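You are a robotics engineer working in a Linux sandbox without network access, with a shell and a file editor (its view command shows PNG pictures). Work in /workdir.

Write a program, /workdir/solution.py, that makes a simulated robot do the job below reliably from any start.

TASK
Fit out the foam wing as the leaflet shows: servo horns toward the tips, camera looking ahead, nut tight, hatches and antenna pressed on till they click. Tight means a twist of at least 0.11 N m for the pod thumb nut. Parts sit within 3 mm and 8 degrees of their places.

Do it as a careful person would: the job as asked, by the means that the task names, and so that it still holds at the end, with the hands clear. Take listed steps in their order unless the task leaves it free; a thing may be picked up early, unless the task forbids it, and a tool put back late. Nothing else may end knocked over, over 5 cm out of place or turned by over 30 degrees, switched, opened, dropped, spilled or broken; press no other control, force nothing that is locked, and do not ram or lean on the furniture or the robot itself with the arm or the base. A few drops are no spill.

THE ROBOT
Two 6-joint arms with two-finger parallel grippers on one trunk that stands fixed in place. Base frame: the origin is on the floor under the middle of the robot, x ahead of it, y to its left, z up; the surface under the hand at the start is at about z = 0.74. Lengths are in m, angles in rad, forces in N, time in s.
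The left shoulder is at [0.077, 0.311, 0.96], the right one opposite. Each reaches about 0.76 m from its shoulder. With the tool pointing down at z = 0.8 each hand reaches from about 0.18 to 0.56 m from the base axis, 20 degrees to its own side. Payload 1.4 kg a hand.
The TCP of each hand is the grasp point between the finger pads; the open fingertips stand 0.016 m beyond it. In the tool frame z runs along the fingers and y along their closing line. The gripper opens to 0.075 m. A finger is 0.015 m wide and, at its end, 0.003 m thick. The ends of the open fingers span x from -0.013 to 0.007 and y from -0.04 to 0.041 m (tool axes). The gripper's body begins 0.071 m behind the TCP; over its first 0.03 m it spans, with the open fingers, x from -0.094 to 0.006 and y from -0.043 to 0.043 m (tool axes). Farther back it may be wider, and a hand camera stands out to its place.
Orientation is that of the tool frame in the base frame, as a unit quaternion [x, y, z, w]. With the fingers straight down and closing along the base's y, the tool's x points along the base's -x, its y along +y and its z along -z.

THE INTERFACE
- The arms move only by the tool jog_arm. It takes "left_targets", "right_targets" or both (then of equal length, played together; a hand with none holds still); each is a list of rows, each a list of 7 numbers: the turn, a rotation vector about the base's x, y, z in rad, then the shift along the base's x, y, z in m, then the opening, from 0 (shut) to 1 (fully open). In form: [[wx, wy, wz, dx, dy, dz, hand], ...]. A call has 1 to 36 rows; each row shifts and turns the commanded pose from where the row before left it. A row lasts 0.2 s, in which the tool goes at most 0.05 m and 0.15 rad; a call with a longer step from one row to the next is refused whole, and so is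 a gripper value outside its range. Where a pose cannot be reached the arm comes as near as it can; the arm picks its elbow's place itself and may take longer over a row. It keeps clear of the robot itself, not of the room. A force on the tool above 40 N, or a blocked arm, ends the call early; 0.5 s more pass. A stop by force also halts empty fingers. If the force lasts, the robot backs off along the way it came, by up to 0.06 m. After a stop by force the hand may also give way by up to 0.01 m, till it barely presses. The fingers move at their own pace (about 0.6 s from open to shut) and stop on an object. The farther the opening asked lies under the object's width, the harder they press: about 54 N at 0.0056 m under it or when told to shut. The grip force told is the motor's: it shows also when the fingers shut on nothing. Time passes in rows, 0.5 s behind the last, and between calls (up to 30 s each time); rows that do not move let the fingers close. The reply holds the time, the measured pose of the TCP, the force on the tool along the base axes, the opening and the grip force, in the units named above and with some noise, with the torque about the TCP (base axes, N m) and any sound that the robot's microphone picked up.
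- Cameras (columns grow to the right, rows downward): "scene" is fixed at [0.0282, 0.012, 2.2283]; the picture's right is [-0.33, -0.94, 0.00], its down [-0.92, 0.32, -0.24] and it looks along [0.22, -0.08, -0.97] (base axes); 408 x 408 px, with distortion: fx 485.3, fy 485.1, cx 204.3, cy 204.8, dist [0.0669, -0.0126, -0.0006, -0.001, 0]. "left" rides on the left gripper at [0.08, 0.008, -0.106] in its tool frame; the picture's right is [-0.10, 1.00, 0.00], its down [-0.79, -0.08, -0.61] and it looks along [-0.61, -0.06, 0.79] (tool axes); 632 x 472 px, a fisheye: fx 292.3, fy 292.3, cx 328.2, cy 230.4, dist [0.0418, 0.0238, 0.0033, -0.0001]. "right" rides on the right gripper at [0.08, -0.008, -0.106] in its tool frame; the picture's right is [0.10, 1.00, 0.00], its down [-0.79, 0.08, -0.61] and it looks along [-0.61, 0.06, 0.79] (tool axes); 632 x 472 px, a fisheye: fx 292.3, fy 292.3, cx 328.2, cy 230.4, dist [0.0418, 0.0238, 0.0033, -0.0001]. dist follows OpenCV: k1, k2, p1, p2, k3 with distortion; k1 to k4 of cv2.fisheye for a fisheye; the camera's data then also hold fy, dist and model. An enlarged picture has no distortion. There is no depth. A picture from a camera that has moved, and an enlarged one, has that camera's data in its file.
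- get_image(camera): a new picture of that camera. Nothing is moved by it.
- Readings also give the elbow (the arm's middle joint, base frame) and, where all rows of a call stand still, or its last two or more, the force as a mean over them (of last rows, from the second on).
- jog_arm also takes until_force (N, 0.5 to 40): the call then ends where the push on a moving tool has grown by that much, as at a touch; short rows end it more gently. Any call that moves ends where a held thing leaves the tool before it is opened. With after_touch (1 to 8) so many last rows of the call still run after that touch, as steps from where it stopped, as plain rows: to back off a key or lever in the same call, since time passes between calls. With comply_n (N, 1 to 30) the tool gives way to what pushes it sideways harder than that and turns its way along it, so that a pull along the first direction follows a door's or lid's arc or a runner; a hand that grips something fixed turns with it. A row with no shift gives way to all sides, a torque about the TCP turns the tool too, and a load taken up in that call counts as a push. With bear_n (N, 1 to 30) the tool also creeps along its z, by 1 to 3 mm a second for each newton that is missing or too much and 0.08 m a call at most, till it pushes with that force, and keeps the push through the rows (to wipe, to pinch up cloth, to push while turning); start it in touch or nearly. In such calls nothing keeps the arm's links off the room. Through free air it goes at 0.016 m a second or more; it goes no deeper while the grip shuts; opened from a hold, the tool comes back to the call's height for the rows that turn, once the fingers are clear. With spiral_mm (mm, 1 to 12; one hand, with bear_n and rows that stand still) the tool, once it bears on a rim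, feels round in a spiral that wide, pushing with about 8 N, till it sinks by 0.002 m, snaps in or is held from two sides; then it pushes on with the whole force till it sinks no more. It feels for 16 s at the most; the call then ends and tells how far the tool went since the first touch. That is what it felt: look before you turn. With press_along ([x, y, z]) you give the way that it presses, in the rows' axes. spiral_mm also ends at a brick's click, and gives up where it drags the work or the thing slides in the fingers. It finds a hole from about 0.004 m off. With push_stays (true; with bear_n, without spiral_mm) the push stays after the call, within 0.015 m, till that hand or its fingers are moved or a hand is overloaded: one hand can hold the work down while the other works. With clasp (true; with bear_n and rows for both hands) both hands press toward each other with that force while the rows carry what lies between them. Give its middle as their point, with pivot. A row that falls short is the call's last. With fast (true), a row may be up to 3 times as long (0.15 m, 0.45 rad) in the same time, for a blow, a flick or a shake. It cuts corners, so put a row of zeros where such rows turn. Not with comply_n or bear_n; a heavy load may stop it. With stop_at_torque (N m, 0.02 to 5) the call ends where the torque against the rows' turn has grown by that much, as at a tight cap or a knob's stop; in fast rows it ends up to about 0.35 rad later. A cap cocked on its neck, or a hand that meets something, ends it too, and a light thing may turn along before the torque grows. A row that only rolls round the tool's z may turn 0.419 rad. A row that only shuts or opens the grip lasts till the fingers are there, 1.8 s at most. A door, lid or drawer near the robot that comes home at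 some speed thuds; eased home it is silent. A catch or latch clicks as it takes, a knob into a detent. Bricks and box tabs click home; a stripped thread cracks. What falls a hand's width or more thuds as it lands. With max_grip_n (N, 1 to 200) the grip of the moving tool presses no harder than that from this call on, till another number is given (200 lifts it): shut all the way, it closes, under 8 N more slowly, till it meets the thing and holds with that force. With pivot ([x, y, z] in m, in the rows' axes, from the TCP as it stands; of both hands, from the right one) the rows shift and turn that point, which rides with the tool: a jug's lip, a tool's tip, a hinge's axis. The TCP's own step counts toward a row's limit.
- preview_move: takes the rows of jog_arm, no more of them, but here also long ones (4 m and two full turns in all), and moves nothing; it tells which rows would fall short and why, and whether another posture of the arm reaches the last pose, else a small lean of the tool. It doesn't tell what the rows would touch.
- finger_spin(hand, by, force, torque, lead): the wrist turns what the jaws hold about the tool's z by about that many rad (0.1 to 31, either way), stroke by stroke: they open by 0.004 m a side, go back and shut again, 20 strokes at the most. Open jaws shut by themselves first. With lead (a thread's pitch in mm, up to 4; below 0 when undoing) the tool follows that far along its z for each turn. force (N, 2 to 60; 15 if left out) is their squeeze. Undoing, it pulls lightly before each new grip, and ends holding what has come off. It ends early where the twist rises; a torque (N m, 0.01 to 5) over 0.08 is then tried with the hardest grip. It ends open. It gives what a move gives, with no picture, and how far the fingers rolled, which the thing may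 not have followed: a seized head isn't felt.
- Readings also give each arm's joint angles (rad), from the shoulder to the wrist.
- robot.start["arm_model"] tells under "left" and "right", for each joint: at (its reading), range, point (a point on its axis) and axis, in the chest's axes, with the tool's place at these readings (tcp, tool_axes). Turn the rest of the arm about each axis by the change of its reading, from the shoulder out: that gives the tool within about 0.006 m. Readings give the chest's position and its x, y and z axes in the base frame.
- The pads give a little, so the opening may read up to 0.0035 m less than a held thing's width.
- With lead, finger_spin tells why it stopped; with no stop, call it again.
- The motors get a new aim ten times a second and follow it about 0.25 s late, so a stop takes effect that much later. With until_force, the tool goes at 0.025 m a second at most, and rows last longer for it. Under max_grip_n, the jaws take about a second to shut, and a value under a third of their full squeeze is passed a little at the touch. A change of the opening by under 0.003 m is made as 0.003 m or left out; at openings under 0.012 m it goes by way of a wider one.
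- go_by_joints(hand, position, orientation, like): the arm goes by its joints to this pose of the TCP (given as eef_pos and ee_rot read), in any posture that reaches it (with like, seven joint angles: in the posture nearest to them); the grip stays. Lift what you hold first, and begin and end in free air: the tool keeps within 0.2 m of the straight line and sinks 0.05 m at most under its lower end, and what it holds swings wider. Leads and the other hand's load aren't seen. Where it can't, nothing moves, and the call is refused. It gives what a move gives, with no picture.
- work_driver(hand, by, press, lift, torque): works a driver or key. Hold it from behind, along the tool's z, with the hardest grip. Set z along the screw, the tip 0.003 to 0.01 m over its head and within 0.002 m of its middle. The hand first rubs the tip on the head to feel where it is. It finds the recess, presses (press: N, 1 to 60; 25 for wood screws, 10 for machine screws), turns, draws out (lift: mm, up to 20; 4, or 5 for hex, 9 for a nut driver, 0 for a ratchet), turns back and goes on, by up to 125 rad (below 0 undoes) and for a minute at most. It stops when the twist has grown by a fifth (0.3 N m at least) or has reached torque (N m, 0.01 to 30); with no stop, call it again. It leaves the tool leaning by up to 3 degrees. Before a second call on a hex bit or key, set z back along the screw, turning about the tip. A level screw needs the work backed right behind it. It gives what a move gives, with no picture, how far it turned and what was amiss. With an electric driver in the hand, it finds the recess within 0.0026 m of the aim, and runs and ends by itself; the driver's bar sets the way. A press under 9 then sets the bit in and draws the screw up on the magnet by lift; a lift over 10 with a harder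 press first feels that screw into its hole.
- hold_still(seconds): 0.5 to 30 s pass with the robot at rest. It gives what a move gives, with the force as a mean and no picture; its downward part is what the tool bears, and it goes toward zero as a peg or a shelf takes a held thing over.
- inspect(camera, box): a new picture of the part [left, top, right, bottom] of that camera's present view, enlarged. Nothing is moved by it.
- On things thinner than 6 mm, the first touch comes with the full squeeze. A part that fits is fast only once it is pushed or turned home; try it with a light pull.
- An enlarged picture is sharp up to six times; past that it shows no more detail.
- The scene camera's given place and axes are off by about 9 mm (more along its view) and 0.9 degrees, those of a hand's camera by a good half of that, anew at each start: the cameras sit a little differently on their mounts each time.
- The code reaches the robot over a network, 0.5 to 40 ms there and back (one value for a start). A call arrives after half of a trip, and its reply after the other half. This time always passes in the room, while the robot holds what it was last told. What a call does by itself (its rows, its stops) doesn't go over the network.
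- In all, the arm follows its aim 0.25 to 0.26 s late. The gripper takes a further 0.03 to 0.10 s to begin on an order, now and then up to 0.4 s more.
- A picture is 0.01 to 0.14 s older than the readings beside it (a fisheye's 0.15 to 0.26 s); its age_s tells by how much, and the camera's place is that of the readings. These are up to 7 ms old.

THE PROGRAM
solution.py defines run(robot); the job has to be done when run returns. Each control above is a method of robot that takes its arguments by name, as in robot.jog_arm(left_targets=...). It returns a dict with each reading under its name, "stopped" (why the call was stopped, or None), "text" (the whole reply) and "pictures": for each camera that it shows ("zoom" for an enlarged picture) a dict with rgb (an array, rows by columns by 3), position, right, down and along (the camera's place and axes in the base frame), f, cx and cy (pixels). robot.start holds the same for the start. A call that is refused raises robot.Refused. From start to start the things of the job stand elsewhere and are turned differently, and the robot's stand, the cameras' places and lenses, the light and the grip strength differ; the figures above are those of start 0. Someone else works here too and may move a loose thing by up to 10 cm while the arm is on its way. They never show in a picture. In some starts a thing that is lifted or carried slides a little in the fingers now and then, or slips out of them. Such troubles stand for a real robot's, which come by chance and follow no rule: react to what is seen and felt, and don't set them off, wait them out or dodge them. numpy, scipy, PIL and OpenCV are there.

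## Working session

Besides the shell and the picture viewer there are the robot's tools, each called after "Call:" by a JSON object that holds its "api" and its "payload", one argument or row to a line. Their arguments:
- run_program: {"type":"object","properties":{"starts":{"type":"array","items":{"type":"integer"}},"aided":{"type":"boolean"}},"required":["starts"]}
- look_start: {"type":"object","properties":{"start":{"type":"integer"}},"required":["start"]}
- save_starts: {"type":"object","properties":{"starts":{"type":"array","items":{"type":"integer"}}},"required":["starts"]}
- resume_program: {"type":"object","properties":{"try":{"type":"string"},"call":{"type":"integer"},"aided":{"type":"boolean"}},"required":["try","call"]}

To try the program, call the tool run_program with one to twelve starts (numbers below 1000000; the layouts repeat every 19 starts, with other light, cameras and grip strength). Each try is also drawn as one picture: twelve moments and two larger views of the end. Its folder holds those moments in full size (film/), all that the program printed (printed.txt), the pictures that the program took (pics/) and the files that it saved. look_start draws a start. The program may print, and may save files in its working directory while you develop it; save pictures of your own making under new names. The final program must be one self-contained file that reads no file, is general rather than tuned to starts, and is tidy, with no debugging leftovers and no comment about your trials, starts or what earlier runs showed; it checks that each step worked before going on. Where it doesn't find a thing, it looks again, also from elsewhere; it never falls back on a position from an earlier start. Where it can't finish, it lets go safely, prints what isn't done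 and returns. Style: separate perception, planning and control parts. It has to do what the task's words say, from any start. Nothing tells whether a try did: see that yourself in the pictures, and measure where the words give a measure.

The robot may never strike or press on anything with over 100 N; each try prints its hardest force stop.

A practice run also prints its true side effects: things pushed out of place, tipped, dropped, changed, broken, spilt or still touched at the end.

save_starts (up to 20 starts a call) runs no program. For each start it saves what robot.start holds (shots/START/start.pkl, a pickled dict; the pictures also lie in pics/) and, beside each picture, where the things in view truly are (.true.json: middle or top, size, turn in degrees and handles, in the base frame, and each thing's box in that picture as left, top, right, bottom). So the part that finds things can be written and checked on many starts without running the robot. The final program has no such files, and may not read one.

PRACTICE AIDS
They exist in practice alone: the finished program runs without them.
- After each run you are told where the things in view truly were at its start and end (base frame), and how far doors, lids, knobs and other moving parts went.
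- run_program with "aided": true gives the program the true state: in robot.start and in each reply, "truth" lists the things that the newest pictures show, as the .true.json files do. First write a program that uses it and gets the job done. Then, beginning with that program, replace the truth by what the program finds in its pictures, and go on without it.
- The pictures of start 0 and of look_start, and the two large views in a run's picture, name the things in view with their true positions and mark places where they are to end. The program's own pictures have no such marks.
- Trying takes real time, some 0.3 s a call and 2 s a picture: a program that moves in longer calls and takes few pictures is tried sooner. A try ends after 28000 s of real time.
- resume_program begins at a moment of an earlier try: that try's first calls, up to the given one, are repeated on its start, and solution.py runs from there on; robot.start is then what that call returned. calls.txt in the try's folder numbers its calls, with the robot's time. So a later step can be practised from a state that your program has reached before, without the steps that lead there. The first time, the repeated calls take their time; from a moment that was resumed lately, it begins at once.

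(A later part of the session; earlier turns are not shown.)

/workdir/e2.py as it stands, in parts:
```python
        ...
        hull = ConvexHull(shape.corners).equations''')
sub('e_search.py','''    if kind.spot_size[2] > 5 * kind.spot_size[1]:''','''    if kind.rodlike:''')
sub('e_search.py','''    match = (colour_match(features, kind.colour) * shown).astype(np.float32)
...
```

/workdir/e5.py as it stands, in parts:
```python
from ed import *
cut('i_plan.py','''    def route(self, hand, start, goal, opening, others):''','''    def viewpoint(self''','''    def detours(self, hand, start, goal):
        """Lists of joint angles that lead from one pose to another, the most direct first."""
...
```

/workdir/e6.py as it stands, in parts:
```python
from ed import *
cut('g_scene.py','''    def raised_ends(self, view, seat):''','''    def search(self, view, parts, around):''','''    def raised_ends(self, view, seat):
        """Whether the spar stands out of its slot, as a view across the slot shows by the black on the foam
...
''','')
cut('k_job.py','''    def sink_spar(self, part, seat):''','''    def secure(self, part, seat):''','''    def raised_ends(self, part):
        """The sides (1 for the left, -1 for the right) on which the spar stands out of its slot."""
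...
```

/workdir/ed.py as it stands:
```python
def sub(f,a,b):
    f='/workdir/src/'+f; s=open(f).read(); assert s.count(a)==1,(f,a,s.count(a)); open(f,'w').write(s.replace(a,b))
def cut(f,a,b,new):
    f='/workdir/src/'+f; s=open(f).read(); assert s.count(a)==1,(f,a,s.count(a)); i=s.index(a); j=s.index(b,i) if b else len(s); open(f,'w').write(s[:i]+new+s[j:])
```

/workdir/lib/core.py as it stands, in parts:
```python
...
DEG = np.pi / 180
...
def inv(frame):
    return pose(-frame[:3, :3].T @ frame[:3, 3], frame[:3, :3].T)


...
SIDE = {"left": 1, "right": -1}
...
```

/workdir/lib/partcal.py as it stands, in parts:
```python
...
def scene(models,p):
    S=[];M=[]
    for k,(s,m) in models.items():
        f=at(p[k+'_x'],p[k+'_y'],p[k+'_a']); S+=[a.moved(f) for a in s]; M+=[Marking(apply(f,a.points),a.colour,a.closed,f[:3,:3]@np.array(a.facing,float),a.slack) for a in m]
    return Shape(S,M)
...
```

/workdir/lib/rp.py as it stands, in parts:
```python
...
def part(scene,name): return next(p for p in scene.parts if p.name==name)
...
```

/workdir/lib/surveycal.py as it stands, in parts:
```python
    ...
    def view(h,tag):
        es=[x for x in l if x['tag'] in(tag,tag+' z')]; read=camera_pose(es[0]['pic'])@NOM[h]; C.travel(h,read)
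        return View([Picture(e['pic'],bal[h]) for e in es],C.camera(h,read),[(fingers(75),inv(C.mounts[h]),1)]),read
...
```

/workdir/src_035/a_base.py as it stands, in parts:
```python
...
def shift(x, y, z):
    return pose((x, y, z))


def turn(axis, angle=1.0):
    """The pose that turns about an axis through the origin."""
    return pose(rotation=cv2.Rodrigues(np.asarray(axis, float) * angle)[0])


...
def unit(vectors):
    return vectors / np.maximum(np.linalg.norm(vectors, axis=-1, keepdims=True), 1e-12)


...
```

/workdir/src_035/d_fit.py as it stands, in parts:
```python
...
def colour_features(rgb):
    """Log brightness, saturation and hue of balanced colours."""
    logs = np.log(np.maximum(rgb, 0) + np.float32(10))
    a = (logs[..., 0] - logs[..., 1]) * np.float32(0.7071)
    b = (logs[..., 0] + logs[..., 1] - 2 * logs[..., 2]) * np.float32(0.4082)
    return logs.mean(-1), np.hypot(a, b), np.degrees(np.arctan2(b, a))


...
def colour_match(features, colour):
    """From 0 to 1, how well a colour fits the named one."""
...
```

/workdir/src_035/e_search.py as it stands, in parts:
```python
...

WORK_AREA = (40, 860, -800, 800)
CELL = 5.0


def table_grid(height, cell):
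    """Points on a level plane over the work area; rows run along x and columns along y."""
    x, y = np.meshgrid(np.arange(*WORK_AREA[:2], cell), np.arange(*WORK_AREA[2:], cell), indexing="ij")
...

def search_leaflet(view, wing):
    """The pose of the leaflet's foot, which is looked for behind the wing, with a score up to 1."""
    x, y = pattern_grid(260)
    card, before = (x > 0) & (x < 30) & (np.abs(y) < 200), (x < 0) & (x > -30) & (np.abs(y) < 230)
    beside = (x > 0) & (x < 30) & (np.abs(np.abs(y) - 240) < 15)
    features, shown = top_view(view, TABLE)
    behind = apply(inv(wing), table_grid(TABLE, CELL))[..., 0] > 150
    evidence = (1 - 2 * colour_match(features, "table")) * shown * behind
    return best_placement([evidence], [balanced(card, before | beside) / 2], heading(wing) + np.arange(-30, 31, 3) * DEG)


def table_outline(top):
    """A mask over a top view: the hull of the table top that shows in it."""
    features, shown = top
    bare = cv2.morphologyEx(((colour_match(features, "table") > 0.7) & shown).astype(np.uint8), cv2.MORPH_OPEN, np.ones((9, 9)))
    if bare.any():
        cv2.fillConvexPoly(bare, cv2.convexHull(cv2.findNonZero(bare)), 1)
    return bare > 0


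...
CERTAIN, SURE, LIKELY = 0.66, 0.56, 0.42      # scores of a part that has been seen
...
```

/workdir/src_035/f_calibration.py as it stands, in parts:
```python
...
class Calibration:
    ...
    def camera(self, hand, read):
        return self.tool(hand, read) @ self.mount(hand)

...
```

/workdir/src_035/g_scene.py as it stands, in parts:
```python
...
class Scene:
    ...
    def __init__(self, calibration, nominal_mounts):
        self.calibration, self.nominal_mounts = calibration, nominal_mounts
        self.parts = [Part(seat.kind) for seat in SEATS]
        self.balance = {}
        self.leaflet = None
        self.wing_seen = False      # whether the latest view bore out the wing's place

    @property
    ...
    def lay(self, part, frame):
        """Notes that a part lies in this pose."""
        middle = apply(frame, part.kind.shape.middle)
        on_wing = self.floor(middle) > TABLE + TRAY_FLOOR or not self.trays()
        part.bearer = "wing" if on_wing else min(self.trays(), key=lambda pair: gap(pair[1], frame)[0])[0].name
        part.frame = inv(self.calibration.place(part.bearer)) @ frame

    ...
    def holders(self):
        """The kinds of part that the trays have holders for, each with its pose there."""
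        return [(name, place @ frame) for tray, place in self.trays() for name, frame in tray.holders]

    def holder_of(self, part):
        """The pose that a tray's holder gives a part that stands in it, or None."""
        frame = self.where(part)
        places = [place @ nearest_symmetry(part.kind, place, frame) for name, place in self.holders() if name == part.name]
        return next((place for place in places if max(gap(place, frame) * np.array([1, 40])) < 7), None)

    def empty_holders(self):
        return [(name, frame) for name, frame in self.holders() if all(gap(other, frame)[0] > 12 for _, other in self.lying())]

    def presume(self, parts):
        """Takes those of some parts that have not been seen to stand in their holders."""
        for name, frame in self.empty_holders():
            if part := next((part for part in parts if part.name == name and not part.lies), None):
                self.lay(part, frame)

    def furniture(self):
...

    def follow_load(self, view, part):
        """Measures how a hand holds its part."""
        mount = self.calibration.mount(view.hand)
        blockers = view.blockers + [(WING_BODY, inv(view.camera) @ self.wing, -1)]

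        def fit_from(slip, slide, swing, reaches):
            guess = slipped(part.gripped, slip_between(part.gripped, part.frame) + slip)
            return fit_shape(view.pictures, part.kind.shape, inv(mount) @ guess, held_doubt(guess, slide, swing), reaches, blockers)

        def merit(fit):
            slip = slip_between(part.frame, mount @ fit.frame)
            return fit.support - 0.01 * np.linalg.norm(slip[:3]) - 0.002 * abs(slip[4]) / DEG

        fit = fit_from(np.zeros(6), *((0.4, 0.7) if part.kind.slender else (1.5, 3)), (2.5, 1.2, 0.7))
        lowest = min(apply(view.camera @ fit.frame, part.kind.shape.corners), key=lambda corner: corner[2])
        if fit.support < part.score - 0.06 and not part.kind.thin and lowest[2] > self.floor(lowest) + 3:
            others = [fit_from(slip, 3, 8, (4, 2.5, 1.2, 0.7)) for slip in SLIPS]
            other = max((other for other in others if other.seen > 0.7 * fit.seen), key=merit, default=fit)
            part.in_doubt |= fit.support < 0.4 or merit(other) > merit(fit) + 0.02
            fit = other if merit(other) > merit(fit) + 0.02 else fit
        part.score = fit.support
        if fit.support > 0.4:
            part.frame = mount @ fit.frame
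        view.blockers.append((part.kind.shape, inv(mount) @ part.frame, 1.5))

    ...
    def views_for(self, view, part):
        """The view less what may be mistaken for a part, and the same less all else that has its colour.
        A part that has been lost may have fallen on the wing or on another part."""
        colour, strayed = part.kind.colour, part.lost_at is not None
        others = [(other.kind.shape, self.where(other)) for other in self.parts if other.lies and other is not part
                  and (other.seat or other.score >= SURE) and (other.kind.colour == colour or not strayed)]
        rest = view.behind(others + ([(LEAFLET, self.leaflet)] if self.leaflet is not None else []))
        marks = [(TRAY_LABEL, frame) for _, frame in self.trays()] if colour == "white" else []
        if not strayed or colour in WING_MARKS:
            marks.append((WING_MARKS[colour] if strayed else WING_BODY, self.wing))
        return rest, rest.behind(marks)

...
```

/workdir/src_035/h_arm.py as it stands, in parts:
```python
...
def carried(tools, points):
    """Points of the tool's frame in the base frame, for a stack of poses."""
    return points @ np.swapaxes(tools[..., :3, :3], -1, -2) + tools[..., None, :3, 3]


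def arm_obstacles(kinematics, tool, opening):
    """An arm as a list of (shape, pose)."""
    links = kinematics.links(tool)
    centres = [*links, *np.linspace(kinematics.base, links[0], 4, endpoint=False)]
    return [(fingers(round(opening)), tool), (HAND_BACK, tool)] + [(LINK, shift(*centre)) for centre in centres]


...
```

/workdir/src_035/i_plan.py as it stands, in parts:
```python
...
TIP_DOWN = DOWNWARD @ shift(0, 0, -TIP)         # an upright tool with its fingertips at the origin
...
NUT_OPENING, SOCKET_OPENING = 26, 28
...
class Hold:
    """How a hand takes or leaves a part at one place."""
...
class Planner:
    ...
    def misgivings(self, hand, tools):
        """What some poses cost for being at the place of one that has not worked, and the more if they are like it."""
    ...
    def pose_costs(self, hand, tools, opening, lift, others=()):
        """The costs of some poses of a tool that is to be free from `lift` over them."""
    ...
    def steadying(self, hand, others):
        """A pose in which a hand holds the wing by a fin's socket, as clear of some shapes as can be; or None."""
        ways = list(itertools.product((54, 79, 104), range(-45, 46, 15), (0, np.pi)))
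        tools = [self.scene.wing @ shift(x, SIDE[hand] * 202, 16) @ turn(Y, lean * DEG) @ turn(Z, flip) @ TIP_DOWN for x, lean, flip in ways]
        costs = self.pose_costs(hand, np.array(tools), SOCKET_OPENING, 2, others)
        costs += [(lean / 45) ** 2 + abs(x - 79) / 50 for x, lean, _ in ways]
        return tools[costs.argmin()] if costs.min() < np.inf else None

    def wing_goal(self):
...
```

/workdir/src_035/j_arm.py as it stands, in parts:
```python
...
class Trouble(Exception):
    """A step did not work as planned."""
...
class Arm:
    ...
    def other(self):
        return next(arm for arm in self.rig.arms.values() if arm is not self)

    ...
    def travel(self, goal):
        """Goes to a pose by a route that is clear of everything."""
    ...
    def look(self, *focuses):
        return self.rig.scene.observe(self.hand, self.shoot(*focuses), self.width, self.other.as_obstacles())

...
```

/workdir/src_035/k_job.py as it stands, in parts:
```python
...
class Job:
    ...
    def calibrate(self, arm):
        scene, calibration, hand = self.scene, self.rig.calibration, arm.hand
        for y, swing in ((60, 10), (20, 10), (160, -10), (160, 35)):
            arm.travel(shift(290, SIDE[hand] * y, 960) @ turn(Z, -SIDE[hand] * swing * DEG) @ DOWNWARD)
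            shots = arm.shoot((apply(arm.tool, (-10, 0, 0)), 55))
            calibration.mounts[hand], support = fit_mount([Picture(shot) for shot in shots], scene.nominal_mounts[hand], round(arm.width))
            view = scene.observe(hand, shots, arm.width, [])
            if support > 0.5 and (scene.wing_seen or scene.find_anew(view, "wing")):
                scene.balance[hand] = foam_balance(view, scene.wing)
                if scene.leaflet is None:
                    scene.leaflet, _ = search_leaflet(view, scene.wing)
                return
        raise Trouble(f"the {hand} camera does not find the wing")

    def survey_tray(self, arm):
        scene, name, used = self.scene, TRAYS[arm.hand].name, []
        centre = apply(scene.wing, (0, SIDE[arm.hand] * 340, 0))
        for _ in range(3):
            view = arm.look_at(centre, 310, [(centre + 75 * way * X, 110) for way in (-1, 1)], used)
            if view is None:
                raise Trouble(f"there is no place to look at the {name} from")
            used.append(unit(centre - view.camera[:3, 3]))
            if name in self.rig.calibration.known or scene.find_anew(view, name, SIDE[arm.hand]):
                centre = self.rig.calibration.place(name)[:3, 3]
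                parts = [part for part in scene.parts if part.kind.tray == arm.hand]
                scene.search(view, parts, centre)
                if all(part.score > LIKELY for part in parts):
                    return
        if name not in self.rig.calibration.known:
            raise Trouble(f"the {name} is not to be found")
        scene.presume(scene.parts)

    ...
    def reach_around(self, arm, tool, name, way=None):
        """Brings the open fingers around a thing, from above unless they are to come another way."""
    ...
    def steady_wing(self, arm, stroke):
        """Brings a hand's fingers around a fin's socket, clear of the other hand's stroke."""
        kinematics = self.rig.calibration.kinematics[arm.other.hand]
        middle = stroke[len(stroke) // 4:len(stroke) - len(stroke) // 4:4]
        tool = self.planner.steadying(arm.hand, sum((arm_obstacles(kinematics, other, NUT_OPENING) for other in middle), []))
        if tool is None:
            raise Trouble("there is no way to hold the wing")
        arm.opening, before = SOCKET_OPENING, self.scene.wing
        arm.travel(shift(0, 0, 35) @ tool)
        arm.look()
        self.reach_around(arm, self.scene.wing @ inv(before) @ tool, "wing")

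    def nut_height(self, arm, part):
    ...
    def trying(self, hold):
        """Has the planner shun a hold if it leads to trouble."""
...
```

```bash
cd /workdir; source env.sh; cat > e7.py <<'EOF'
from ed import *
cut('e_search.py','def search_leaflet(view, wing):','def table_outline(top):','''def leaflet_votes(view, wing):
    """For each of the places that the leaflet may have behind the wing, how much of its outline shows there."""
    def bare(points):
        colours, shown = view.colours(carried(wing @ LEAFLET_PLACES, points))
        return colour_match(colour_features(colours), "table"), shown

    def on_card(y, up):
        return np.stack(np.broadcast_arrays(up * math.sin(CARD_LEAN), y, up * math.cos(CARD_LEAN)), -1)

    along, up = np.arange(-200, 201, 20.0), np.arange(15, 200, 30.0)
    inner, inner_shown = bare(np.vstack([on_card(along, 8), on_card(200, up), on_card(-200, up)]))
    outer, outer_shown = bare(np.vstack([on_card(along, 0) - 8 * X, on_card(220, up), on_card(-220, up)]))
    return ((outer * outer_shown * (1 - inner) - inner) * inner_shown).sum(1)


''')
sub('e_search.py','''WORK_AREA = (40, 860, -800, 800)
CELL = 5.0
''','''WORK_AREA = (40, 860, -800, 800)
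CELL = 5.0
LEAFLET_STEPS = np.array(list(itertools.product(range(160, 287, 7), range(-156, 157, 12), range(-27, 28, 3))))
LEAFLET_PLACES = np.array([shift(x, y, 0) @ turn(Z, yaw * DEG) for x, y, yaw in LEAFLET_STEPS])     # in the wing's frame
CARD_LEAN = 25 * DEG
''')
sub('g_scene.py','''        self.leaflet = None
''','''        self.leaflet = None
        self.leaflet_votes = -np.sum(((LEAFLET_STEPS - (205, 0, 0)) / (30, 100, 15)) ** 2, 1)
''')
sub('g_scene.py','''        """Takes those of some parts that have not been seen to stand in their holders."""
        for name, frame in self.empty_holders():
            if part := next((part for part in parts if part.name == name and not part.lies), None):
                self.lay(part, frame)
''','''        """Takes those of some parts that have not been seen well elsewhere to stand in their holders."""
        for name, frame in self.empty_holders():
            unsure = [part for part in parts if part.name == name and (not part.lies or part.score < SURE and self.holder_of(part) is None)]
            if unsure:
                self.lay(min(unsure, key=lambda part: part.score), frame)
''')
sub('g_scene.py','''    def follow_load(self, view, part):''','''    def look_for_leaflet(self, view):
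        """Adds what a view shows of the leaflet to what the earlier ones did."""
        if self.wing_seen:
            self.leaflet_votes += leaflet_votes(view, self.wing)
            self.leaflet = self.wing @ LEAFLET_PLACES[self.leaflet_votes.argmax()]

    def follow_load(self, view, part):''')
sub('g_scene.py','''and (other.seat or other.score >= SURE) and (other''','''and (other.seat or other.score >= SURE or other.name == part.name) and (other''')
sub('k_job.py','''                if scene.leaflet is None:
                    scene.leaflet, _ = search_leaflet(view, scene.wing)
''','''                scene.look_for_leaflet(view)
''')
sub('k_job.py','''            used.append(unit(centre - view.camera[:3, 3]))
            if name in''','''            used.append(unit(centre - view.camera[:3, 3]))
            scene.look_for_leaflet(view)
            if name in''')
sub('k_job.py','''                if all(part.score > LIKELY for part in parts):
                    return
''','''                if all(part.score > LIKELY for part in parts):
                    break
''')
sub('i_plan.py','''        """A pose in which a hand holds the wing by a fin's socket, as clear of some shapes as can be; or None."""
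        ways = list(itertools.product((54, 79, 104), range(-45, 46, 15), (0, np.pi)))
        tools = [self.scene.wing @ shift(x, SIDE[hand] * 202, 16) @ turn(Y, lean * DEG) @ turn(Z, flip) @ TIP_DOWN for x, lean, flip in ways]
        costs = self.pose_costs(hand, np.array(tools), SOCKET_OPENING, 2, others)
        costs += [(lean / 45) ** 2 + abs(x - 79) / 50 for x, lean, _ in ways]
        return tools[costs.argmin()] if costs.min() < np.inf else None
''','''        """How a hand holds the wing by a fin's socket, as clear of some shapes as can be; or None."""
        ways, wing = list(itertools.product((54, 79, 104), range(-45, 46, 15), (0, np.pi))), self.scene.wing
        grasps = np.array([shift(x, SIDE[hand] * 202, 16) @ turn(Y, lean * DEG) @ turn(Z, flip) @ TIP_DOWN for x, lean, flip in ways])
        costs = self.pose_costs(hand, wing @ grasps, SOCKET_OPENING, 2, others) + self.misgivings(hand, wing @ grasps)
        costs += [(lean / 45) ** 2 + abs(x - 79) / 50 for x, lean, _ in ways]
        return Hold(hand, wing, np.eye(4), grasps[costs.argmin()], 0, SOCKET_OPENING, np.eye(4), 0) if costs.min() < np.inf else None
''')
sub('k_job.py','''        tool = self.planner.steadying(arm.hand, sum((arm_obstacles(kinematics, other, NUT_OPENING) for other in middle), []))
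        if tool is None:
            raise Trouble("there is no way to hold the wing")
        arm.opening, before = SOCKET_OPENING, self.scene.wing
        arm.travel(shift(0, 0, 35) @ tool)
        arm.look()
        self.reach_around(arm, self.scene.wing @ inv(before) @ tool, "wing")
''','''        hold = self.planner.steadying(arm.hand, sum((arm_obstacles(kinematics, other, NUT_OPENING) for other in middle), []))
        if hold is None:
            raise Trouble("there is no way to hold the wing")
        with self.trying(hold):
            arm.opening = hold.opening
            arm.travel(shift(0, 0, 35) @ hold.tool)
            arm.look()
            self.reach_around(arm, self.scene.wing @ hold.grasp, "wing")
''')
EOF
python3 e7.py && python3 build.py; cat src/j_arm.py; L 035_start200 436 500 | cut -c1-200
```

```text
# ======================================================================================
# Control: the arms and their cameras
# ======================================================================================


BLOCKED = 10.0      # N


class Trouble(Exception):
    """A step did not work as planned."""


class Slip(Trouble):
    """A part has left the fingers."""


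class Rig:
    """The robot, with what is known of it and of the scene."""

    def __init__(self, robot):
        self.robot, self.reply, self.clicks = robot, robot.start, 0
        chest = np.array(robot.start["chest position"])
        kinematics = {hand: Kinematics(robot.start["arm_model"][hand], chest) for hand in HANDS}
        mounts = {hand: inv(tool_pose(robot.start, hand)) @ camera_pose(robot.start["pictures"][hand]) for hand in HANDS}
        self.calibration = Calibration(kinematics, dict(mounts), ["wing"] + [tray.name for tray in TRAYS.values()])
        self.scene = Scene(self.calibration, mounts)
        self.planner = Planner(self.scene)
        self.arms = {hand: Arm(self, hand, Picture(robot.start["pictures"][hand])) for hand in HANDS}

    def call(self, control, **arguments):
        try:
            reply = getattr(self.robot, control)(**arguments)
        except self.robot.Refused as refusal:
            raise Trouble(f"{control} was refused: {refusal}") from refusal
        if "left_eef_pos" in reply:
            self.reply = reply
        self.clicks += any("heard" in line and ("click" in line or "snap" in line) for line in reply["text"].splitlines())
        return reply


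class Arm:
    """One arm.  Poses are true ones; the calibration turns them into what the motors read."""
    ROW_SHIFT, ROW_TURN, MOST_ROWS = 45.0, 0.14, 36

    def __init__(self, rig, hand, lens):
        self.rig, self.hand, self.lens = rig, hand, lens
        self.opening = FULL_OPENING     # as last asked for
        self.grip_width = 0.0           # of what the fingers hold

    @property
    def other(self):
        return next(arm for arm in self.rig.arms.values() if arm is not self)

    @property
    def read(self):
        return tool_pose(self.rig.reply, self.hand)

    @property
    def tool(self):
        return self.rig.calibration.tool(self.hand, self.read)

    @property
    def width(self):
        return 1000 * self.rig.reply[f"{self.hand}_gripper_width"]

    @property
    def force(self):
        return np.array(self.rig.reply[f"{self.hand}_contact_force"])

    def as_obstacles(self):
        part = self.rig.scene.load(self.hand)
        load = [(part.kind.shape, self.tool @ part.frame)] if part else []
        return arm_obstacles(self.rig.calibration.kinematics[self.hand], self.tool, self.width) + load

    def jog(self, steps, **options):
        """Sends steps (shift, rotation vector) as rows; tells why they were stopped, if they were."""
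        rows = [[*map(float, step[3:]), *(float(value) / 1000 for value in step[:3]), self.opening / FULL_OPENING] for step in steps]
        for first in range(0, len(rows), self.MOST_ROWS):
            reply = self.rig.call("jog_arm", **{f"{self.hand}_targets": rows[first:first + self.MOST_ROWS]}, **options)
            self.mind_load()
            if reply["stopped"]:
                return reply["stopped"]
        return None

    def mind_load(self):
        part = self.rig.scene.load(self.hand)
        if part and self.width < max(0.4 * self.grip_width, self.grip_width - 12):
            self.rig.scene.lose(part, self.tool[:3, 3])
            raise Slip(f"the {part.name} slipped out of the fingers")

    def steps_through(self, tools, stride, swing):
        """Even steps from where the arm is through a list of poses."""
        reads = np.array([self.read, *self.rig.calibration.reading(self.hand, np.array(tools))])
        turns = Rotation.from_matrix(reads[:, :3, :3])
        effort = np.maximum(np.linalg.norm(np.diff(reads[:, :3, 3], axis=0), axis=1) / stride,
                            (turns[1:] * turns[:-1].inv()).magnitude() / swing)
        along = np.r_[0, np.cumsum(effort + 1e-6)]
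        marks = np.linspace(0, along[-1], math.ceil(along[-1]) + 1)
        places, turns = np.c_[[np.interp(marks, along, column) for column in reads[:, :3, 3].T]].T, Slerp(along, turns)(marks)
        return np.c_[np.diff(places, axis=0), (turns[1:] * turns[:-1].inv()).as_rotvec()]

    def move(self, *tools, stride=ROW_SHIFT, swing=ROW_TURN, **options):
        return self.jog(self.steps_through(tools, stride, swing), **options)

    def settle(self, tool, tolerance):
        """Corrects the arm's place until the fingertips are within a tolerance of where they should be."""
        for _ in range(3):
            distance, angle = gap(self.tool @ shift(0, 0, TIP), tool @ shift(0, 0, TIP))
            if distance < tolerance and angle < 0.02 * tolerance or np.linalg.norm(self.force) > BLOCKED:
                break
            self.move(tool)

    def route(self, goal):
        return self.rig.planner.route(self.hand, self.tool, goal, max(self.width, self.opening), self.other.as_obstacles())

    def travel(self, goal):
        """Goes to a pose by a route that is clear of everything."""
        if max(gap(self.tool, goal) * np.array([1, 100])) < 4:
            return
        route = self.route(goal)
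        if route is None:
            raise Trouble(f"there is no free way for the {self.hand} arm")
        stopped = self.move(*route)
        if stopped or max(gap(self.tool, goal) * np.array([1, 100])) > 25:
            raise Trouble(f"the {self.hand} arm did not arrive: {stopped or 'it fell short'}")

    def park(self):
        if gap(self.tool, goal := self.rig.planner.parking(self.hand))[0] > 20:
            self.travel(goal)

    def set_opening(self, opening, **options):
        self.opening = float(np.clip(opening, 0, FULL_OPENING))
        self.jog([np.zeros(6)], **options)

    def press_down(self, force):
        """Presses straight down until the force is reached; tells whether something clicked."""
        clicks = self.rig.clicks
        self.jog([np.r_[0, 0, -5, 0, 0, 0]] * math.ceil(force * 0.6 + 2), until_force=force)
        self.rig.calibration.shake(self.hand)
        return self.rig.clicks > clicks

    def feel_in(self, force):
        """Feels a held part onto its post and presses it; tells whether something clicked."""
        clicks = self.rig.clicks
        self.jog([np.zeros(6)] * 8, bear_n=force, spiral_mm=3)
        self.press_down(2)
        return self.rig.clicks > clicks

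    def rolls(self, way, tool=None):
        return self.rig.planner.rolls(self.hand, self.tool if tool is None else tool, way, self.width, self.other.as_obstacles())

    def shoot(self, *focuses):
        """A picture, and an enlarged one of each (point, radius)."""
        time.sleep(0.35)        # pictures are older than the readings
        shots = [self.rig.call("get_image", camera=self.hand)["pictures"][self.hand]]
        back = inv(self.rig.calibration.camera(self.hand, self.read))
        for point, radius in focuses:
            local = apply(back, point)
            if self.lens.holds(local):
                half = int(np.clip(radius / self.lens.pixel_size(local), 53, 200))
                centre = np.clip(self.lens.project(local), half, self.lens.size - half).astype(int)
                box = [*(centre - half).tolist(), *(centre + half).tolist()]
                shots.insert(0, self.rig.call("inspect", camera=self.hand, box=box)["pictures"]["zoom"])
        return shots

    def look(self, *focuses):
        return self.rig.scene.observe(self.hand, self.shoot(*focuses), self.width, self.other.as_obstacles())

    def look_at(self, point, distance, focuses, used=(), ways=DOWN):
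        """Goes to where the camera sees a point well and looks; gives None if there is no such place."""
        others = self.other.as_obstacles()
        self.opening = self.opening if self.rig.scene.load(self.hand) else FULL_OPENING
        choices = [self.rig.planner.viewpoint(self.hand, point, distance * farther, others, used, ways) + (farther,)
                   for farther in (1, 1.25, 1.6, 2)]
        for _, tool, _ in sorted(choices, key=lambda choice: choice[0] + 2.5 * choice[2]):
            if tool is not None and self.route(tool) is not None:
                self.travel(tool)
                return self.look(*focuses)
        return None

    def rise(self, height, way=Z):
        goal = shift(*height * way) @ self.tool
        for _ in range(3):
            self.move(goal, stride=15)
            if (goal - self.tool)[:3, 3] @ way < 12:
                break
[437 576s] look R wing (2.2 -1.4 -0.1 | -0.4 -0.4 0.1) load 0.80 (-0.1 0.0 0.1 | -0.0 0.1 0.0) rel (4.4 -2.0 33.0 | -0.7 -0.4 -4.9) not in truth
[437 576s] ===== over thumb nut real 1351s cpu 135s mem 267
[438 581s] L 19r (170.0 -465.5 -54.6) -> (447.2 67.5 906.7) F (-2.2 0.3 -0.9) w75.0    head pan, tilt: [-0.281, 1.143]
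[440 581s] look L wing (-0.1 2.0 3.3 | 0.1 -0.3 0.3)
[440 581s] watch True (0.5 -0.0 2.1 | -0.0 -22.5 0.0)
[441 587s] L 18r (-168.8 463.1 45.0) -> (266.3 505.8 957.7) F (0.7 1.0 1.0) w75.0    head pan, tilt: [-0.281, 1.143]
[441 587s] NOTE the nut cannot be put in as it is held
[442 591s] R 14r (-156.5 162.7 -31.2) -> (266.5 41.7 792.5) F (-0.9 -1.2 0.4) w17.0    head pan, tilt: [-0.281, 1.143]
[444 591s] look R wing (0.3 0.2 -2.2 | -0.0 0.4 -0.1) load 0.45 (-2.0 0.0 0.5 | -0.1 0.7 0.0)  
[445 593s] R 2r (-0.5 -0.6 -16.8) -> (267.4 41.2 774.1) F (-0.8 0.1 0.8) w17.0    head pan, tilt: [-0.281, 1.143]
[446 594s] R 3r (-1.4 -0.0 -8.6) -> (265.4 41.8 766.6) F (0.2 0.5 -0.2) w17.0    head pan, tilt: [-0.281, 1.143]
[447 595s] R 3r (0.6 -0.7 -4.5) -> (266.3 41.8 764.1) F (0.1 0.5 3.6) w17.0    head pan, tilt: [-0.281, 1.143]
[448 596s] R 1r (0.0 0.0 0.0) -> (265.6 41.3 763.5) F (-0.6 -0.1 0.3) w40.0    head pan, tilt: [-0.281, 1.143]
[449 597s] R 4r (-0.2 -0.0 45.1) -> (264.8 39.4 800.8) F (-0.4 0.0 -1.1) w40.0    head pan, tilt: [-0.281, 1.143]
[449 597s] plan 0.6s thumb nut thumb nut 1.4 left tilt 30 head -135 open 27 short 0.0 > left tilt 30 head 2 open 22 short 0.0 tip (0.1 0.0 5.3) w 17.7
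[450 602s] R 15r (-18.9 -547.4 159.8) -> (263.2 -504.8 963.9) F (0.0 0.8 -0.7) w40.0    head pan, tilt: [-0.281, 1.143]
[451 607s] L 24r (-4.5 -482.0 -141.4) -> (277.9 53.3 813.0) F (-0.8 0.1 0.7) w26.4    head pan, tilt: [-0.281, 1.143]
[453 607s] look L wing (4.9 -2.0 -0.9 | 0.2 -0.1 -0.1)
[453 607s] locate 0.7s nut True 0.62 (0.2 -2.8 1.2 | 0.0 -0.0 4.7) up 1.00 oriented True
[454 610s] L 2r (-15.3 -8.3 -35.5) -> (271.7 40.7 777.7) F (-0.6 -1.2 0.4) w26.4    head pan, tilt: [-0.281, 1.143]
[455 610s] L 2r (-1.3 2.5 -11.6) -> (269.2 43.5 765.7) F (-0.5 -0.6 0.7) w26.4    head pan, tilt: [-0.281, 1.143]
[456 612s] L 2r (1.0 -0.3 -5.4) -> (269.3 44.2 760.3) F (-0.6 -1.0 0.4) w26.4    head pan, tilt: [-0.281, 1.143]
[457 612s] L 1r (0.8 -1.0 0.1) -> (269.7 44.5 760.2) F (-0.8 1.5 0.7) w26.4    head pan, tilt: [-0.281, 1.143]
[458 613s] L 1r (0.3 -1.3 0.3) -> (270.1 42.3 760.2) F (0.1 -0.1 -0.9) w26.4    head pan, tilt: [-0.281, 1.143]
[459 614s] L 1r (0.0 0.0 0.0) -> (269.7 42.5 759.8) F (0.7 -0.5 -1.2) w17.0    head pan, tilt: [-0.281, 1.143]
[460 615s] L 4r (-0.4 0.4 45.6) -> (269.7 43.5 802.1) F (0.6 -0.6 -1.2) w17.0    head pan, tilt: [-0.281, 1.143]
[461 620s] L 21r (139.4 -156.4 13.3) -> (419.5 -114.1 819.0) F (1.3 -2.5 -0.6) w17.0  rel (1.3 -0.7 29.8 | 0.2 0.2 -5.0)  head pan, tilt: [-0.281, 1.143]
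[463 620s] look L wing (-6.5 3.3 -2.0 | -0.3 0.4 0.0) load 0.68 (0.4 -0.0 -0.2 | 0.1 0.4 -0.0) rel (-5.9 2.4 27.7 | -0.4 0.9 -5.0) not in truth
[463 620s] ===== over thumb nut real 1443s cpu 141s mem 267
[464 626s] R 19r (189.5 256.7 -148.5) -> (442.3 -243.8 817.6) F (-1.5 0.7 0.4) w75.0    head pan, tilt: [-0.281, 1.143]
[466 626s] look R wing (1.6 -0.9 2.7 | 0.2 -0.5 0.1)
[466 626s] watch True (-0.4 -0.0 0.3 | -0.0 -1.3 0.0)
[467 632s] R 19r (-188.6 -256.4 140.6) -> (266.6 -502.8 957.9) F (-0.1 0.1 0.1) w75.0    head pan, tilt: [-0.281, 1.143]
[468 634s] L 4r (6.0 -2.9 -10.8) -> (417.5 -116.7 809.4) F (-1.5 3.2 -0.5) w17.0  rel (-0.5 -3.0 20.1 | -0.6 -0.6 -4.9)  head pan, tilt: [-0.281, 1.143]
[470 634s] look L wing (-0.9 -0.4 0.6 | -0.0 -0.0 -0.1) load 0.66 (0.2 0.0 -0.5 | -0.0 1.2 -0.0) rel (-2.2 -3.5 20.9 | -0.9 0.6 -5.0) not in truth
[471 635s] L 3r (2.4 3.4 -10.4) -> (417.2 -112.6 794.6) F (2.1 -2.0 -1.0) w17.0  rel (-1.7 1.1 5.5 | -0.3 0.9 -5.1)  head pan, tilt: [-0.281, 1.143]
[473 635s] look L wing (-0.1 -1.6 -0.7 | 0.0 0.1 -0.2) load 0.50 (0.0 0.0 -0.1 | -0.0 -0.3 -0.0) rel (-1.8 -0.5 4.9 | -0.2 0.7 -5.3) not in truth
[474 638s] L 3r (1.8 0.6 3.1) -> (417.6 -112.2 794.0) F (-2.1 1.6 -2.3) w17.0  rel (-1.3 1.6 4.9 | 0.0 0.8 -5.2)  head pan, tilt: [-0.281, 1.143]
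[475 639s] L 3r (1.4 -1.5 -1.9) -> (418.5 -113.2 793.9) F (-0.2 1.5 -1.9) w17.0  rel (-0.5 0.6 4.9 | 0.1 0.8 -5.2)  head pan, tilt: [-0.281, 1.143]
[476 643s] L 15r (13.0 6.8 5.0) -> (451.2 -127.6 813.5) F (1.6 -1.2 3.2) w17.0   {'bear_n': 3} head pan, tilt: [-0.281, 1.143]
[478 643s] look L NO WING (1.7 -1.0 1.8 | -0.2 -0.1 0.3) load 0.63 (-0.1 0.1 -0.2 | 0.1 1.1 -0.0)  
[479 646s] L 2r (-0.3 0.3 20.5) -> (440.2 -112.7 800.1) F (-2.3 1.5 -2.8) w17.0  rel (13.3 -6.4 11.1 | 1.7 -0.6 -5.4)  head pan, tilt: [-0.281, 1.143]
[480 647s] L 3r (11.7 -15.0 37.6) -> (449.0 -120.0 817.2) F (-6.6 7.7 4.3) w17.4  rel (22.5 -14.6 28.3 | -0.1 -2.5 -4.7)  head pan, tilt: [-0.281, 1.143]
[481 648s] L 2r (3.4 -8.0 19.7) -> (438.2 -110.1 801.0) F (-16.5 15.5 -6.3) w16.7  rel (11.1 -3.7 12.1 | 1.8 0.8 -4.2)  head pan, tilt: [-0.281, 1.143]
[483 648s] look L wing (-0.1 -1.7 9.4 | -1.4 -2.2 0.5) load 0.59 (-0.1 -0.2 -1.1 | -0.4 -1.3 0.2) rel (11.8 -5.7 22.8 | -0.9 -1.4 -3.6) not in truth
[484 652s] L 6r (13.9 -18.0 18.3) -> (444.7 -121.1 800.5) F (-0.1 0.1 -0.6) w16.1  rel (17.7 -15.6 12.9 | -2.0 -1.5 -4.8)  head pan, tilt: [-0.281, 1.143]
[485 653s] L 1r (0.0 0.0 0.0) -> (447.0 -122.7 802.1) F (-0.3 -0.5 -0.2) w32.2    head pan, tilt: [-0.281, 1.143]
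[486 654s] L 3r (-2.5 1.2 44.9) -> (442.8 -119.6 842.0) F (-5.0 4.5 -2.1) w32.2    head pan, tilt: [-0.281, 1.143]
[486 654s] NOTE the nut sticks in the wing
[488 654s] look L NO WING (0.1 -0.0 0.1 | -0.0 -0.0 0.0)
[489 662s] L 21r (-155.4 652.5 109.3) -> (247.9 520.4 931.9) F (0.5 1.0 0.2) w32.2    head pan, tilt: [-0.281, 1.143]
[489 662s] NOTE the left arm did not arrive: it fell short
[490 663s] L 1r (17.6 -18.0 29.0) -> (265.0 504.3 958.6) F (-0.2 -0.1 -0.6) w32.2    head pan, tilt: [-0.281, 1.143]
[491 666s] R 11r (161.9 396.3 -110.6) -> (418.2 -102.6 848.0) F (-0.5 -0.6 -1.1) w75.0    head pan, tilt: [-0.281, 1.143]
[493 666s] look R wing (-18.0 9.9 -0.4 | -0.0 0.6 2.3)
[493 666s] SEAT thumb nut True out 4.4 0.68 (-0.1 0.0 4.4 | -0.0 0.0 0.0) not in truth
[494 668s] R 3r (20.3 -22.3 -33.0) -> (433.6 -123.4 815.1) F (-1.6 -1.1 0.3) w26.0    head pan, tilt: [-0.281, 1.143]
[495 672s] L 14r (158.1 -449.7 -150.6) -> (438.0 79.5 813.5) F (1.0 -0.8 0.3) w28.2    head pan, tilt: [-0.281, 1.143]
[496 672s] look L wing (0.7 -0.7 1.3 | -0.1 0.0 -0.0)
[497 673s] L 2r (-2.6 1.5 -27.0) -> (434.1 82.3 787.9) F (1.2 -1.1 -0.6) w28.2    head pan, tilt: [-0.281, 1.143]
[498 674s] L 2r (0.4 -0.7 -10.0) -> (434.6 82.8 776.9) F (0.9 0.8 1.0) w28.2    head pan, tilt: [-0.281, 1.143]
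[499 675s] L 2r (-0.1 -1.2 -4.8) -> (434.3 81.2 772.6) F (-1.0 -0.2 0.0) w28.2    head pan, tilt: [-0.281, 1.143]
[500 679s] R 14r (9.0 -0.2 -10.7) -> (441.8 -123.5 805.0) F (-1.1 -0.4 0.2) w26.0    head pan, tilt: [-0.281, 1.143]
```

```bash
cd /workdir; sed -n 205,372p src/c_catalogue.py
```

```text
def make_leaflet():
    """The origin lies in the middle of the card's foot, with x toward its back."""
    return Shape([Solid([[(0, y, 0), (150, y, 0), (150, y, 275), (125, y, 275)] for y in (-225, 225)], "white")], spacing=50)


@dataclass
class Grip:
    """Two opposite faces to hold a part by, given by the box between them."""
    axis: int               # the fingers close along this axis of the part
    low: tuple
    high: tuple
    cost: float = 0.0       # of faces that are second choice


class Kind:
    """A kind of part.  It is the same after a turn of 360 / `turns` degrees about z, and also upside
    down if it is reversible.  `lettering` gives the half sizes of the print on its top.  A thin part
    shows only its edge to the camera of the hand that holds it.  One that topples stands on a narrow
    foot.  `knobs` are the points to press it on."""

    def __init__(self, shape, colour, turns, grips, lettering=None, reversible=False, thin=False, topples=False, tray="left", knobs=None):
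        self.shape, self.colour, self.turns, self.grips = shape, colour, turns, grips
        self.lettering, self.thin, self.topples, self.tray = lettering, thin, topples, tray
        self.slender = thin or topples      # it takes a view from the side to tell how it is held
        self.knobs = np.array(knobs or [(0, 0, shape.high[2])], float)
        self.symmetries = [turn(Z, 2 * np.pi * step / turns) for step in range(turns)]
        if reversible:
            self.symmetries += [shift(0, 0, shape.high[2]) @ turn(Y, np.pi) @ other for other in self.symmetries]
        square = abs(2 * shape.high[0] - shape.high[2]) < 2
        self.lookalikes = [shift(*shape.middle) @ turn(Y, angle * DEG) @ shift(*-shape.middle)
                           for angle in range(0, 360 if lettering else 1, 90 if square else 180)]
        coloured = np.vstack([solid.corners for solid in shape.solids if solid.colour == colour])
        self.spot, self.spot_size = (coloured.min(0) + coloured.max(0)) / 2, np.sort(np.ptp(coloured, axis=0) + 2)
        self.rodlike = self.spot_size[2] > 5 * self.spot_size[1]
        hull = ConvexHull(shape.corners).equations
        volumes = [np.prod(np.ptp(solid.corners, axis=0) + 2 * solid.radius) for solid in shape.solids]
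        self.centre = np.average([solid.corners.mean(0) for solid in shape.solids], 0, volumes)
        heights = -(hull @ np.r_[self.centre, 1])
        self.rests = [-Z]       # the directions of the part that can point down
        for down in (X, -X, Y, -Y, Z):
            for _ in range(8):
                face = (heights / np.maximum(hull[:, :3] @ down, 1e-9)).argmin()
                down = hull[face, :3]
            if heights[face] < 3 * heights.min() and all(
                    symmetry[:3, :3] @ down @ rest < 0.9 for rest in self.rests for symmetry in self.symmetries):
                self.rests.append(down)

    def resting(self, down, angle, x, y, floor):
        """The pose with `down` pointing down, turned by an angle, and with its coloured spot above (x, y)."""
        axis = np.cross(down, -Z)
        frame = turn(Z, angle) @ turn(unit(axis) if axis @ axis > 1e-9 else Y, math.acos(np.clip(-down[2], -1, 1)))
        spot = apply(frame, self.spot)
        return shift(x - spot[0], y - spot[1], floor - apply(frame, self.shape.corners)[:, 2].min()) @ frame


def box_grips(length, width, height, inset):
    """The pairs of faces of a block, with edges rounded by `inset`, that fit between the fingers."""
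    low, high = np.array([-length / 2, -width / 2, 0]), np.array([length / 2, width / 2, height])
    return [Grip(axis, low + inset * (1 - way), high - inset * (1 - way)) for axis, way in enumerate(np.eye(3))
            if (high - low)[axis] < FULL_OPENING - 9]


def plain_kind(length, width, height, colour, radius, lettering):
    return Kind(Shape([block(length, width, 0, height, colour, radius)]), colour, 2,
                box_grips(length, width, height, radius), lettering)


WING = make_wing()
WING_BODY = make_wing_body()
WING_MARKS = make_wing_marks()
TRAY = make_tray()
TRAY_LABEL = Shape([box(-143, -131, -50, 50, 0, TRAY_FLOOR, "white")], spacing=50)
LEAFLET = make_leaflet()
SHELF = Shape([box(-200, 160, -425, 425, 795, 859, "black"), box(-200, 62, -425, 425, 859, 1060, "black")]
              + [box(0, 128, y - 60, y + 60, 859, 1022, "black") for y in (-300, 300)], spacing=1000)     # the robot's trunk
KINDS = {
    "spar": Kind(Shape([block(5, 220, 0, 12, "black", 0.8)], spacing=2.5), "black", 2,
                 [Grip(0, (-2.5, -90, 0.8), (2.5, 90, 11.2)), Grip(2, (-1.7, -22, 0), (1.7, 22, 12))],
                 reversible=True, thin=True, tray="right"),
    "servo": Kind(make_servo(), "blue", 1, box_grips(23, 24, 12.1, 1), knobs=[(0, 6, 12.1)]),
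    "battery": plain_kind(70, 34, 24, "yellow", 2.5, (22, 3.5)),
    "autopilot": plain_kind(26, 36, 16, "green", 0.9, (4.5, 11)),
    "receiver": plain_kind(14, 28, 15, "white", 0.8, (3, 5)),
    "motor driver": plain_kind(15, 36, 15, "red", 3.1, (2, 11)),
    "transmitter": Kind(make_transmitter(), "purple", 4, box_grips(28, 28, 10, 1), knobs=[(x, 0, 10) for x in (-10.5, 10.5)]),
    "satellite": Kind(Shape([block(24, 24, 0, 13, "black", 1), block(18.1, 18.1, 12, 17, "tan", 0.4)]), "black", 4,
                      box_grips(24, 24, 13, 1)),
    "pod": Kind(make_pod(), "crimson", 1, [Grip(1, (29, -10.9, 9), (32.5, 10.9, 29)), Grip(1, (-8, -15, 0), (33, 15, 3.5), 2)],
                knobs=[(7, y, 3.5) for y in (-10, 10)]),
    "nut": Kind(make_nut(), "teal", 24, [Grip(1, (-1, -8.85, 3), (1, 8.85, 12)), Grip(2, (-5, -5, 0), (5, 5, 12))], tray="right"),
    "tail hatch": Kind(make_hatch(64, 16, "black"), "black", 2, [Grip(1, (-29, -27, 0), (29, 27, 11))], tray="right"),
    "nose hatch": Kind(make_hatch(114, 19, "orange"), "orange", 2, [Grip(1, (-54, -27, 0), (54, 27, 14))], tray="right"),
    "antenna": Kind(make_antenna(), "gold", 24, [Grip(1, (-1, -8.8, 31), (1, 8.8, 42.5)), Grip(2, (-4, -4, 0), (4, 4, 45))],
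                    topples=True, tray="right"),
    "camera": Kind(make_camera(), "teal", 1, [Grip(1, (-3, -11.5, 10), (8, 11.5, 21.2)), Grip(0, (-9, -9, 0.8), (9, 9, 7.4), 1.5),
                                              Grip(2, (-3.7, -8.5, 0), (8, 8.5, 24.9), 1.5)], knobs=[(2, 0, 24.9)]),
    "fin": Kind(make_fin(), "orange", 1, [Grip(1, (18, -2, 46), (36, 2, 77)), Grip(0, (-29.8, -2, 0), (29.8, 2, 21))],
                thin=True, knobs=[(21, 0, 78)]),
}


@dataclass
class Tray:
    name: str
    body: Shape
    holders: list       # the kinds of part that it has holders for, each with its pose in the tray


TRAYS = {
    "left": Tray("gear tray", make_tray_body([(19.7, -61.9, 23, 5, 16), (101.7, -61.9, 23, 5, 16), (81.9, 20.1, 2, 2, 12)]),
                 [("fin", shift(19.7, -61.9, TRAY_FLOOR)), ("fin", shift(101.7, -61.9, TRAY_FLOOR)),
                  ("pod", shift(81.9, 20.1, TRAY_FLOOR))]),
    "right": Tray("hatch tray", make_tray_body([(-82, 67.9, 10, 5.5, 12), (98, 67.9, 10, 5.5, 12), (35, -59, 2.5, 2.5, 12)]),
                  [("spar", shift(8, 67.9, TRAY_FLOOR) @ turn(Z, np.pi / 2))]),
}


@dataclass(eq=False)
class Seat:
    """A part's place in the wing.  Coming down, the part first touches at the height `rim` over its
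    place; it may be let go anywhere below the height `caught`.  `rise` tells how much higher a
    pocket's rim is on its +x and its +y side than opposite.  `leans` limits, in degrees, how far the
    tool may lean toward its camera's side."""
    name: str
    kind: str
    frame: np.ndarray
    rim: float
    caught: float
    fit: str
    rise: tuple = (0, 0)
    leans: tuple = (-90, 90)

    @property
    def clicks(self):
        return self.fit in ("clips", "post")


def deck_pocket(name, kind, x, floor):
    return Seat(name, kind, shift(x, 0, floor), DECK - floor, min(DECK - floor - 0.5, 9), "pocket")


def panel_pocket(name, kind, x, y, floor, angle=0.0):
    half = KINDS[kind].shape.high[:2]
    rims = np.array([[wing_top(*(x, y) + side * half * way) for side in (1, -1)] for way in np.eye(2)]) - floor
    return Seat(name, kind, shift(x, y, floor) @ turn(Z, angle), rims.mean(), rims.min() - 0.5, "pocket", rims[:, 0] - rims[:, 1])


SEATS = [
    Seat("spar", "spar", shift(20, 0, 10), DECK - 10, 13.5, "slot"),
    panel_pocket("left servo", "servo", 63, 122, 6, np.pi),
    panel_pocket("right servo", "servo", 63, -122, 6),
    deck_pocket("battery", "battery", -61.1, 12),
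    deck_pocket("autopilot", "autopilot", 46.9, 19),
    deck_pocket("radio receiver", "receiver", -7, 19),
    deck_pocket("motor driver", "motor driver", 75.1, 19),
    panel_pocket("video transmitter", "transmitter", -11, -72, 13),
    panel_pocket("satellite receiver", "satellite", -11, 72, 13),
    Seat("motor pod", "pod", shift(STUD_X, 0, DECK), 10, 3, "stud"),
    Seat("thumb nut", "nut", shift(STUD_X, 0, DECK + 3.5), 6.5, 4, "thread", leans=(10, 35)),
    Seat("tail hatch", "tail hatch", shift(59, 0, DECK), 5, 3.5, "clips"),
    Seat("nose hatch", "nose hatch", shift(-47, 0, DECK), 5, 3.5, "clips"),
    Seat("antenna", "antenna", shift(-11, -72, 27), 8, 5, "post", leans=(-8, 8)),
    deck_pocket("camera", "camera", -123.2, 19),
    Seat("right fin", "fin", shift(79.2, -202, 3.3), 18.5, 13.5, "slot"),
    Seat("left fin", "fin", shift(79.2, 202, 3.3), 18.5, 13.5, "slot"),
]
NUT_SEAT = next(seat for seat in SEATS if seat.fit == "thread")
```

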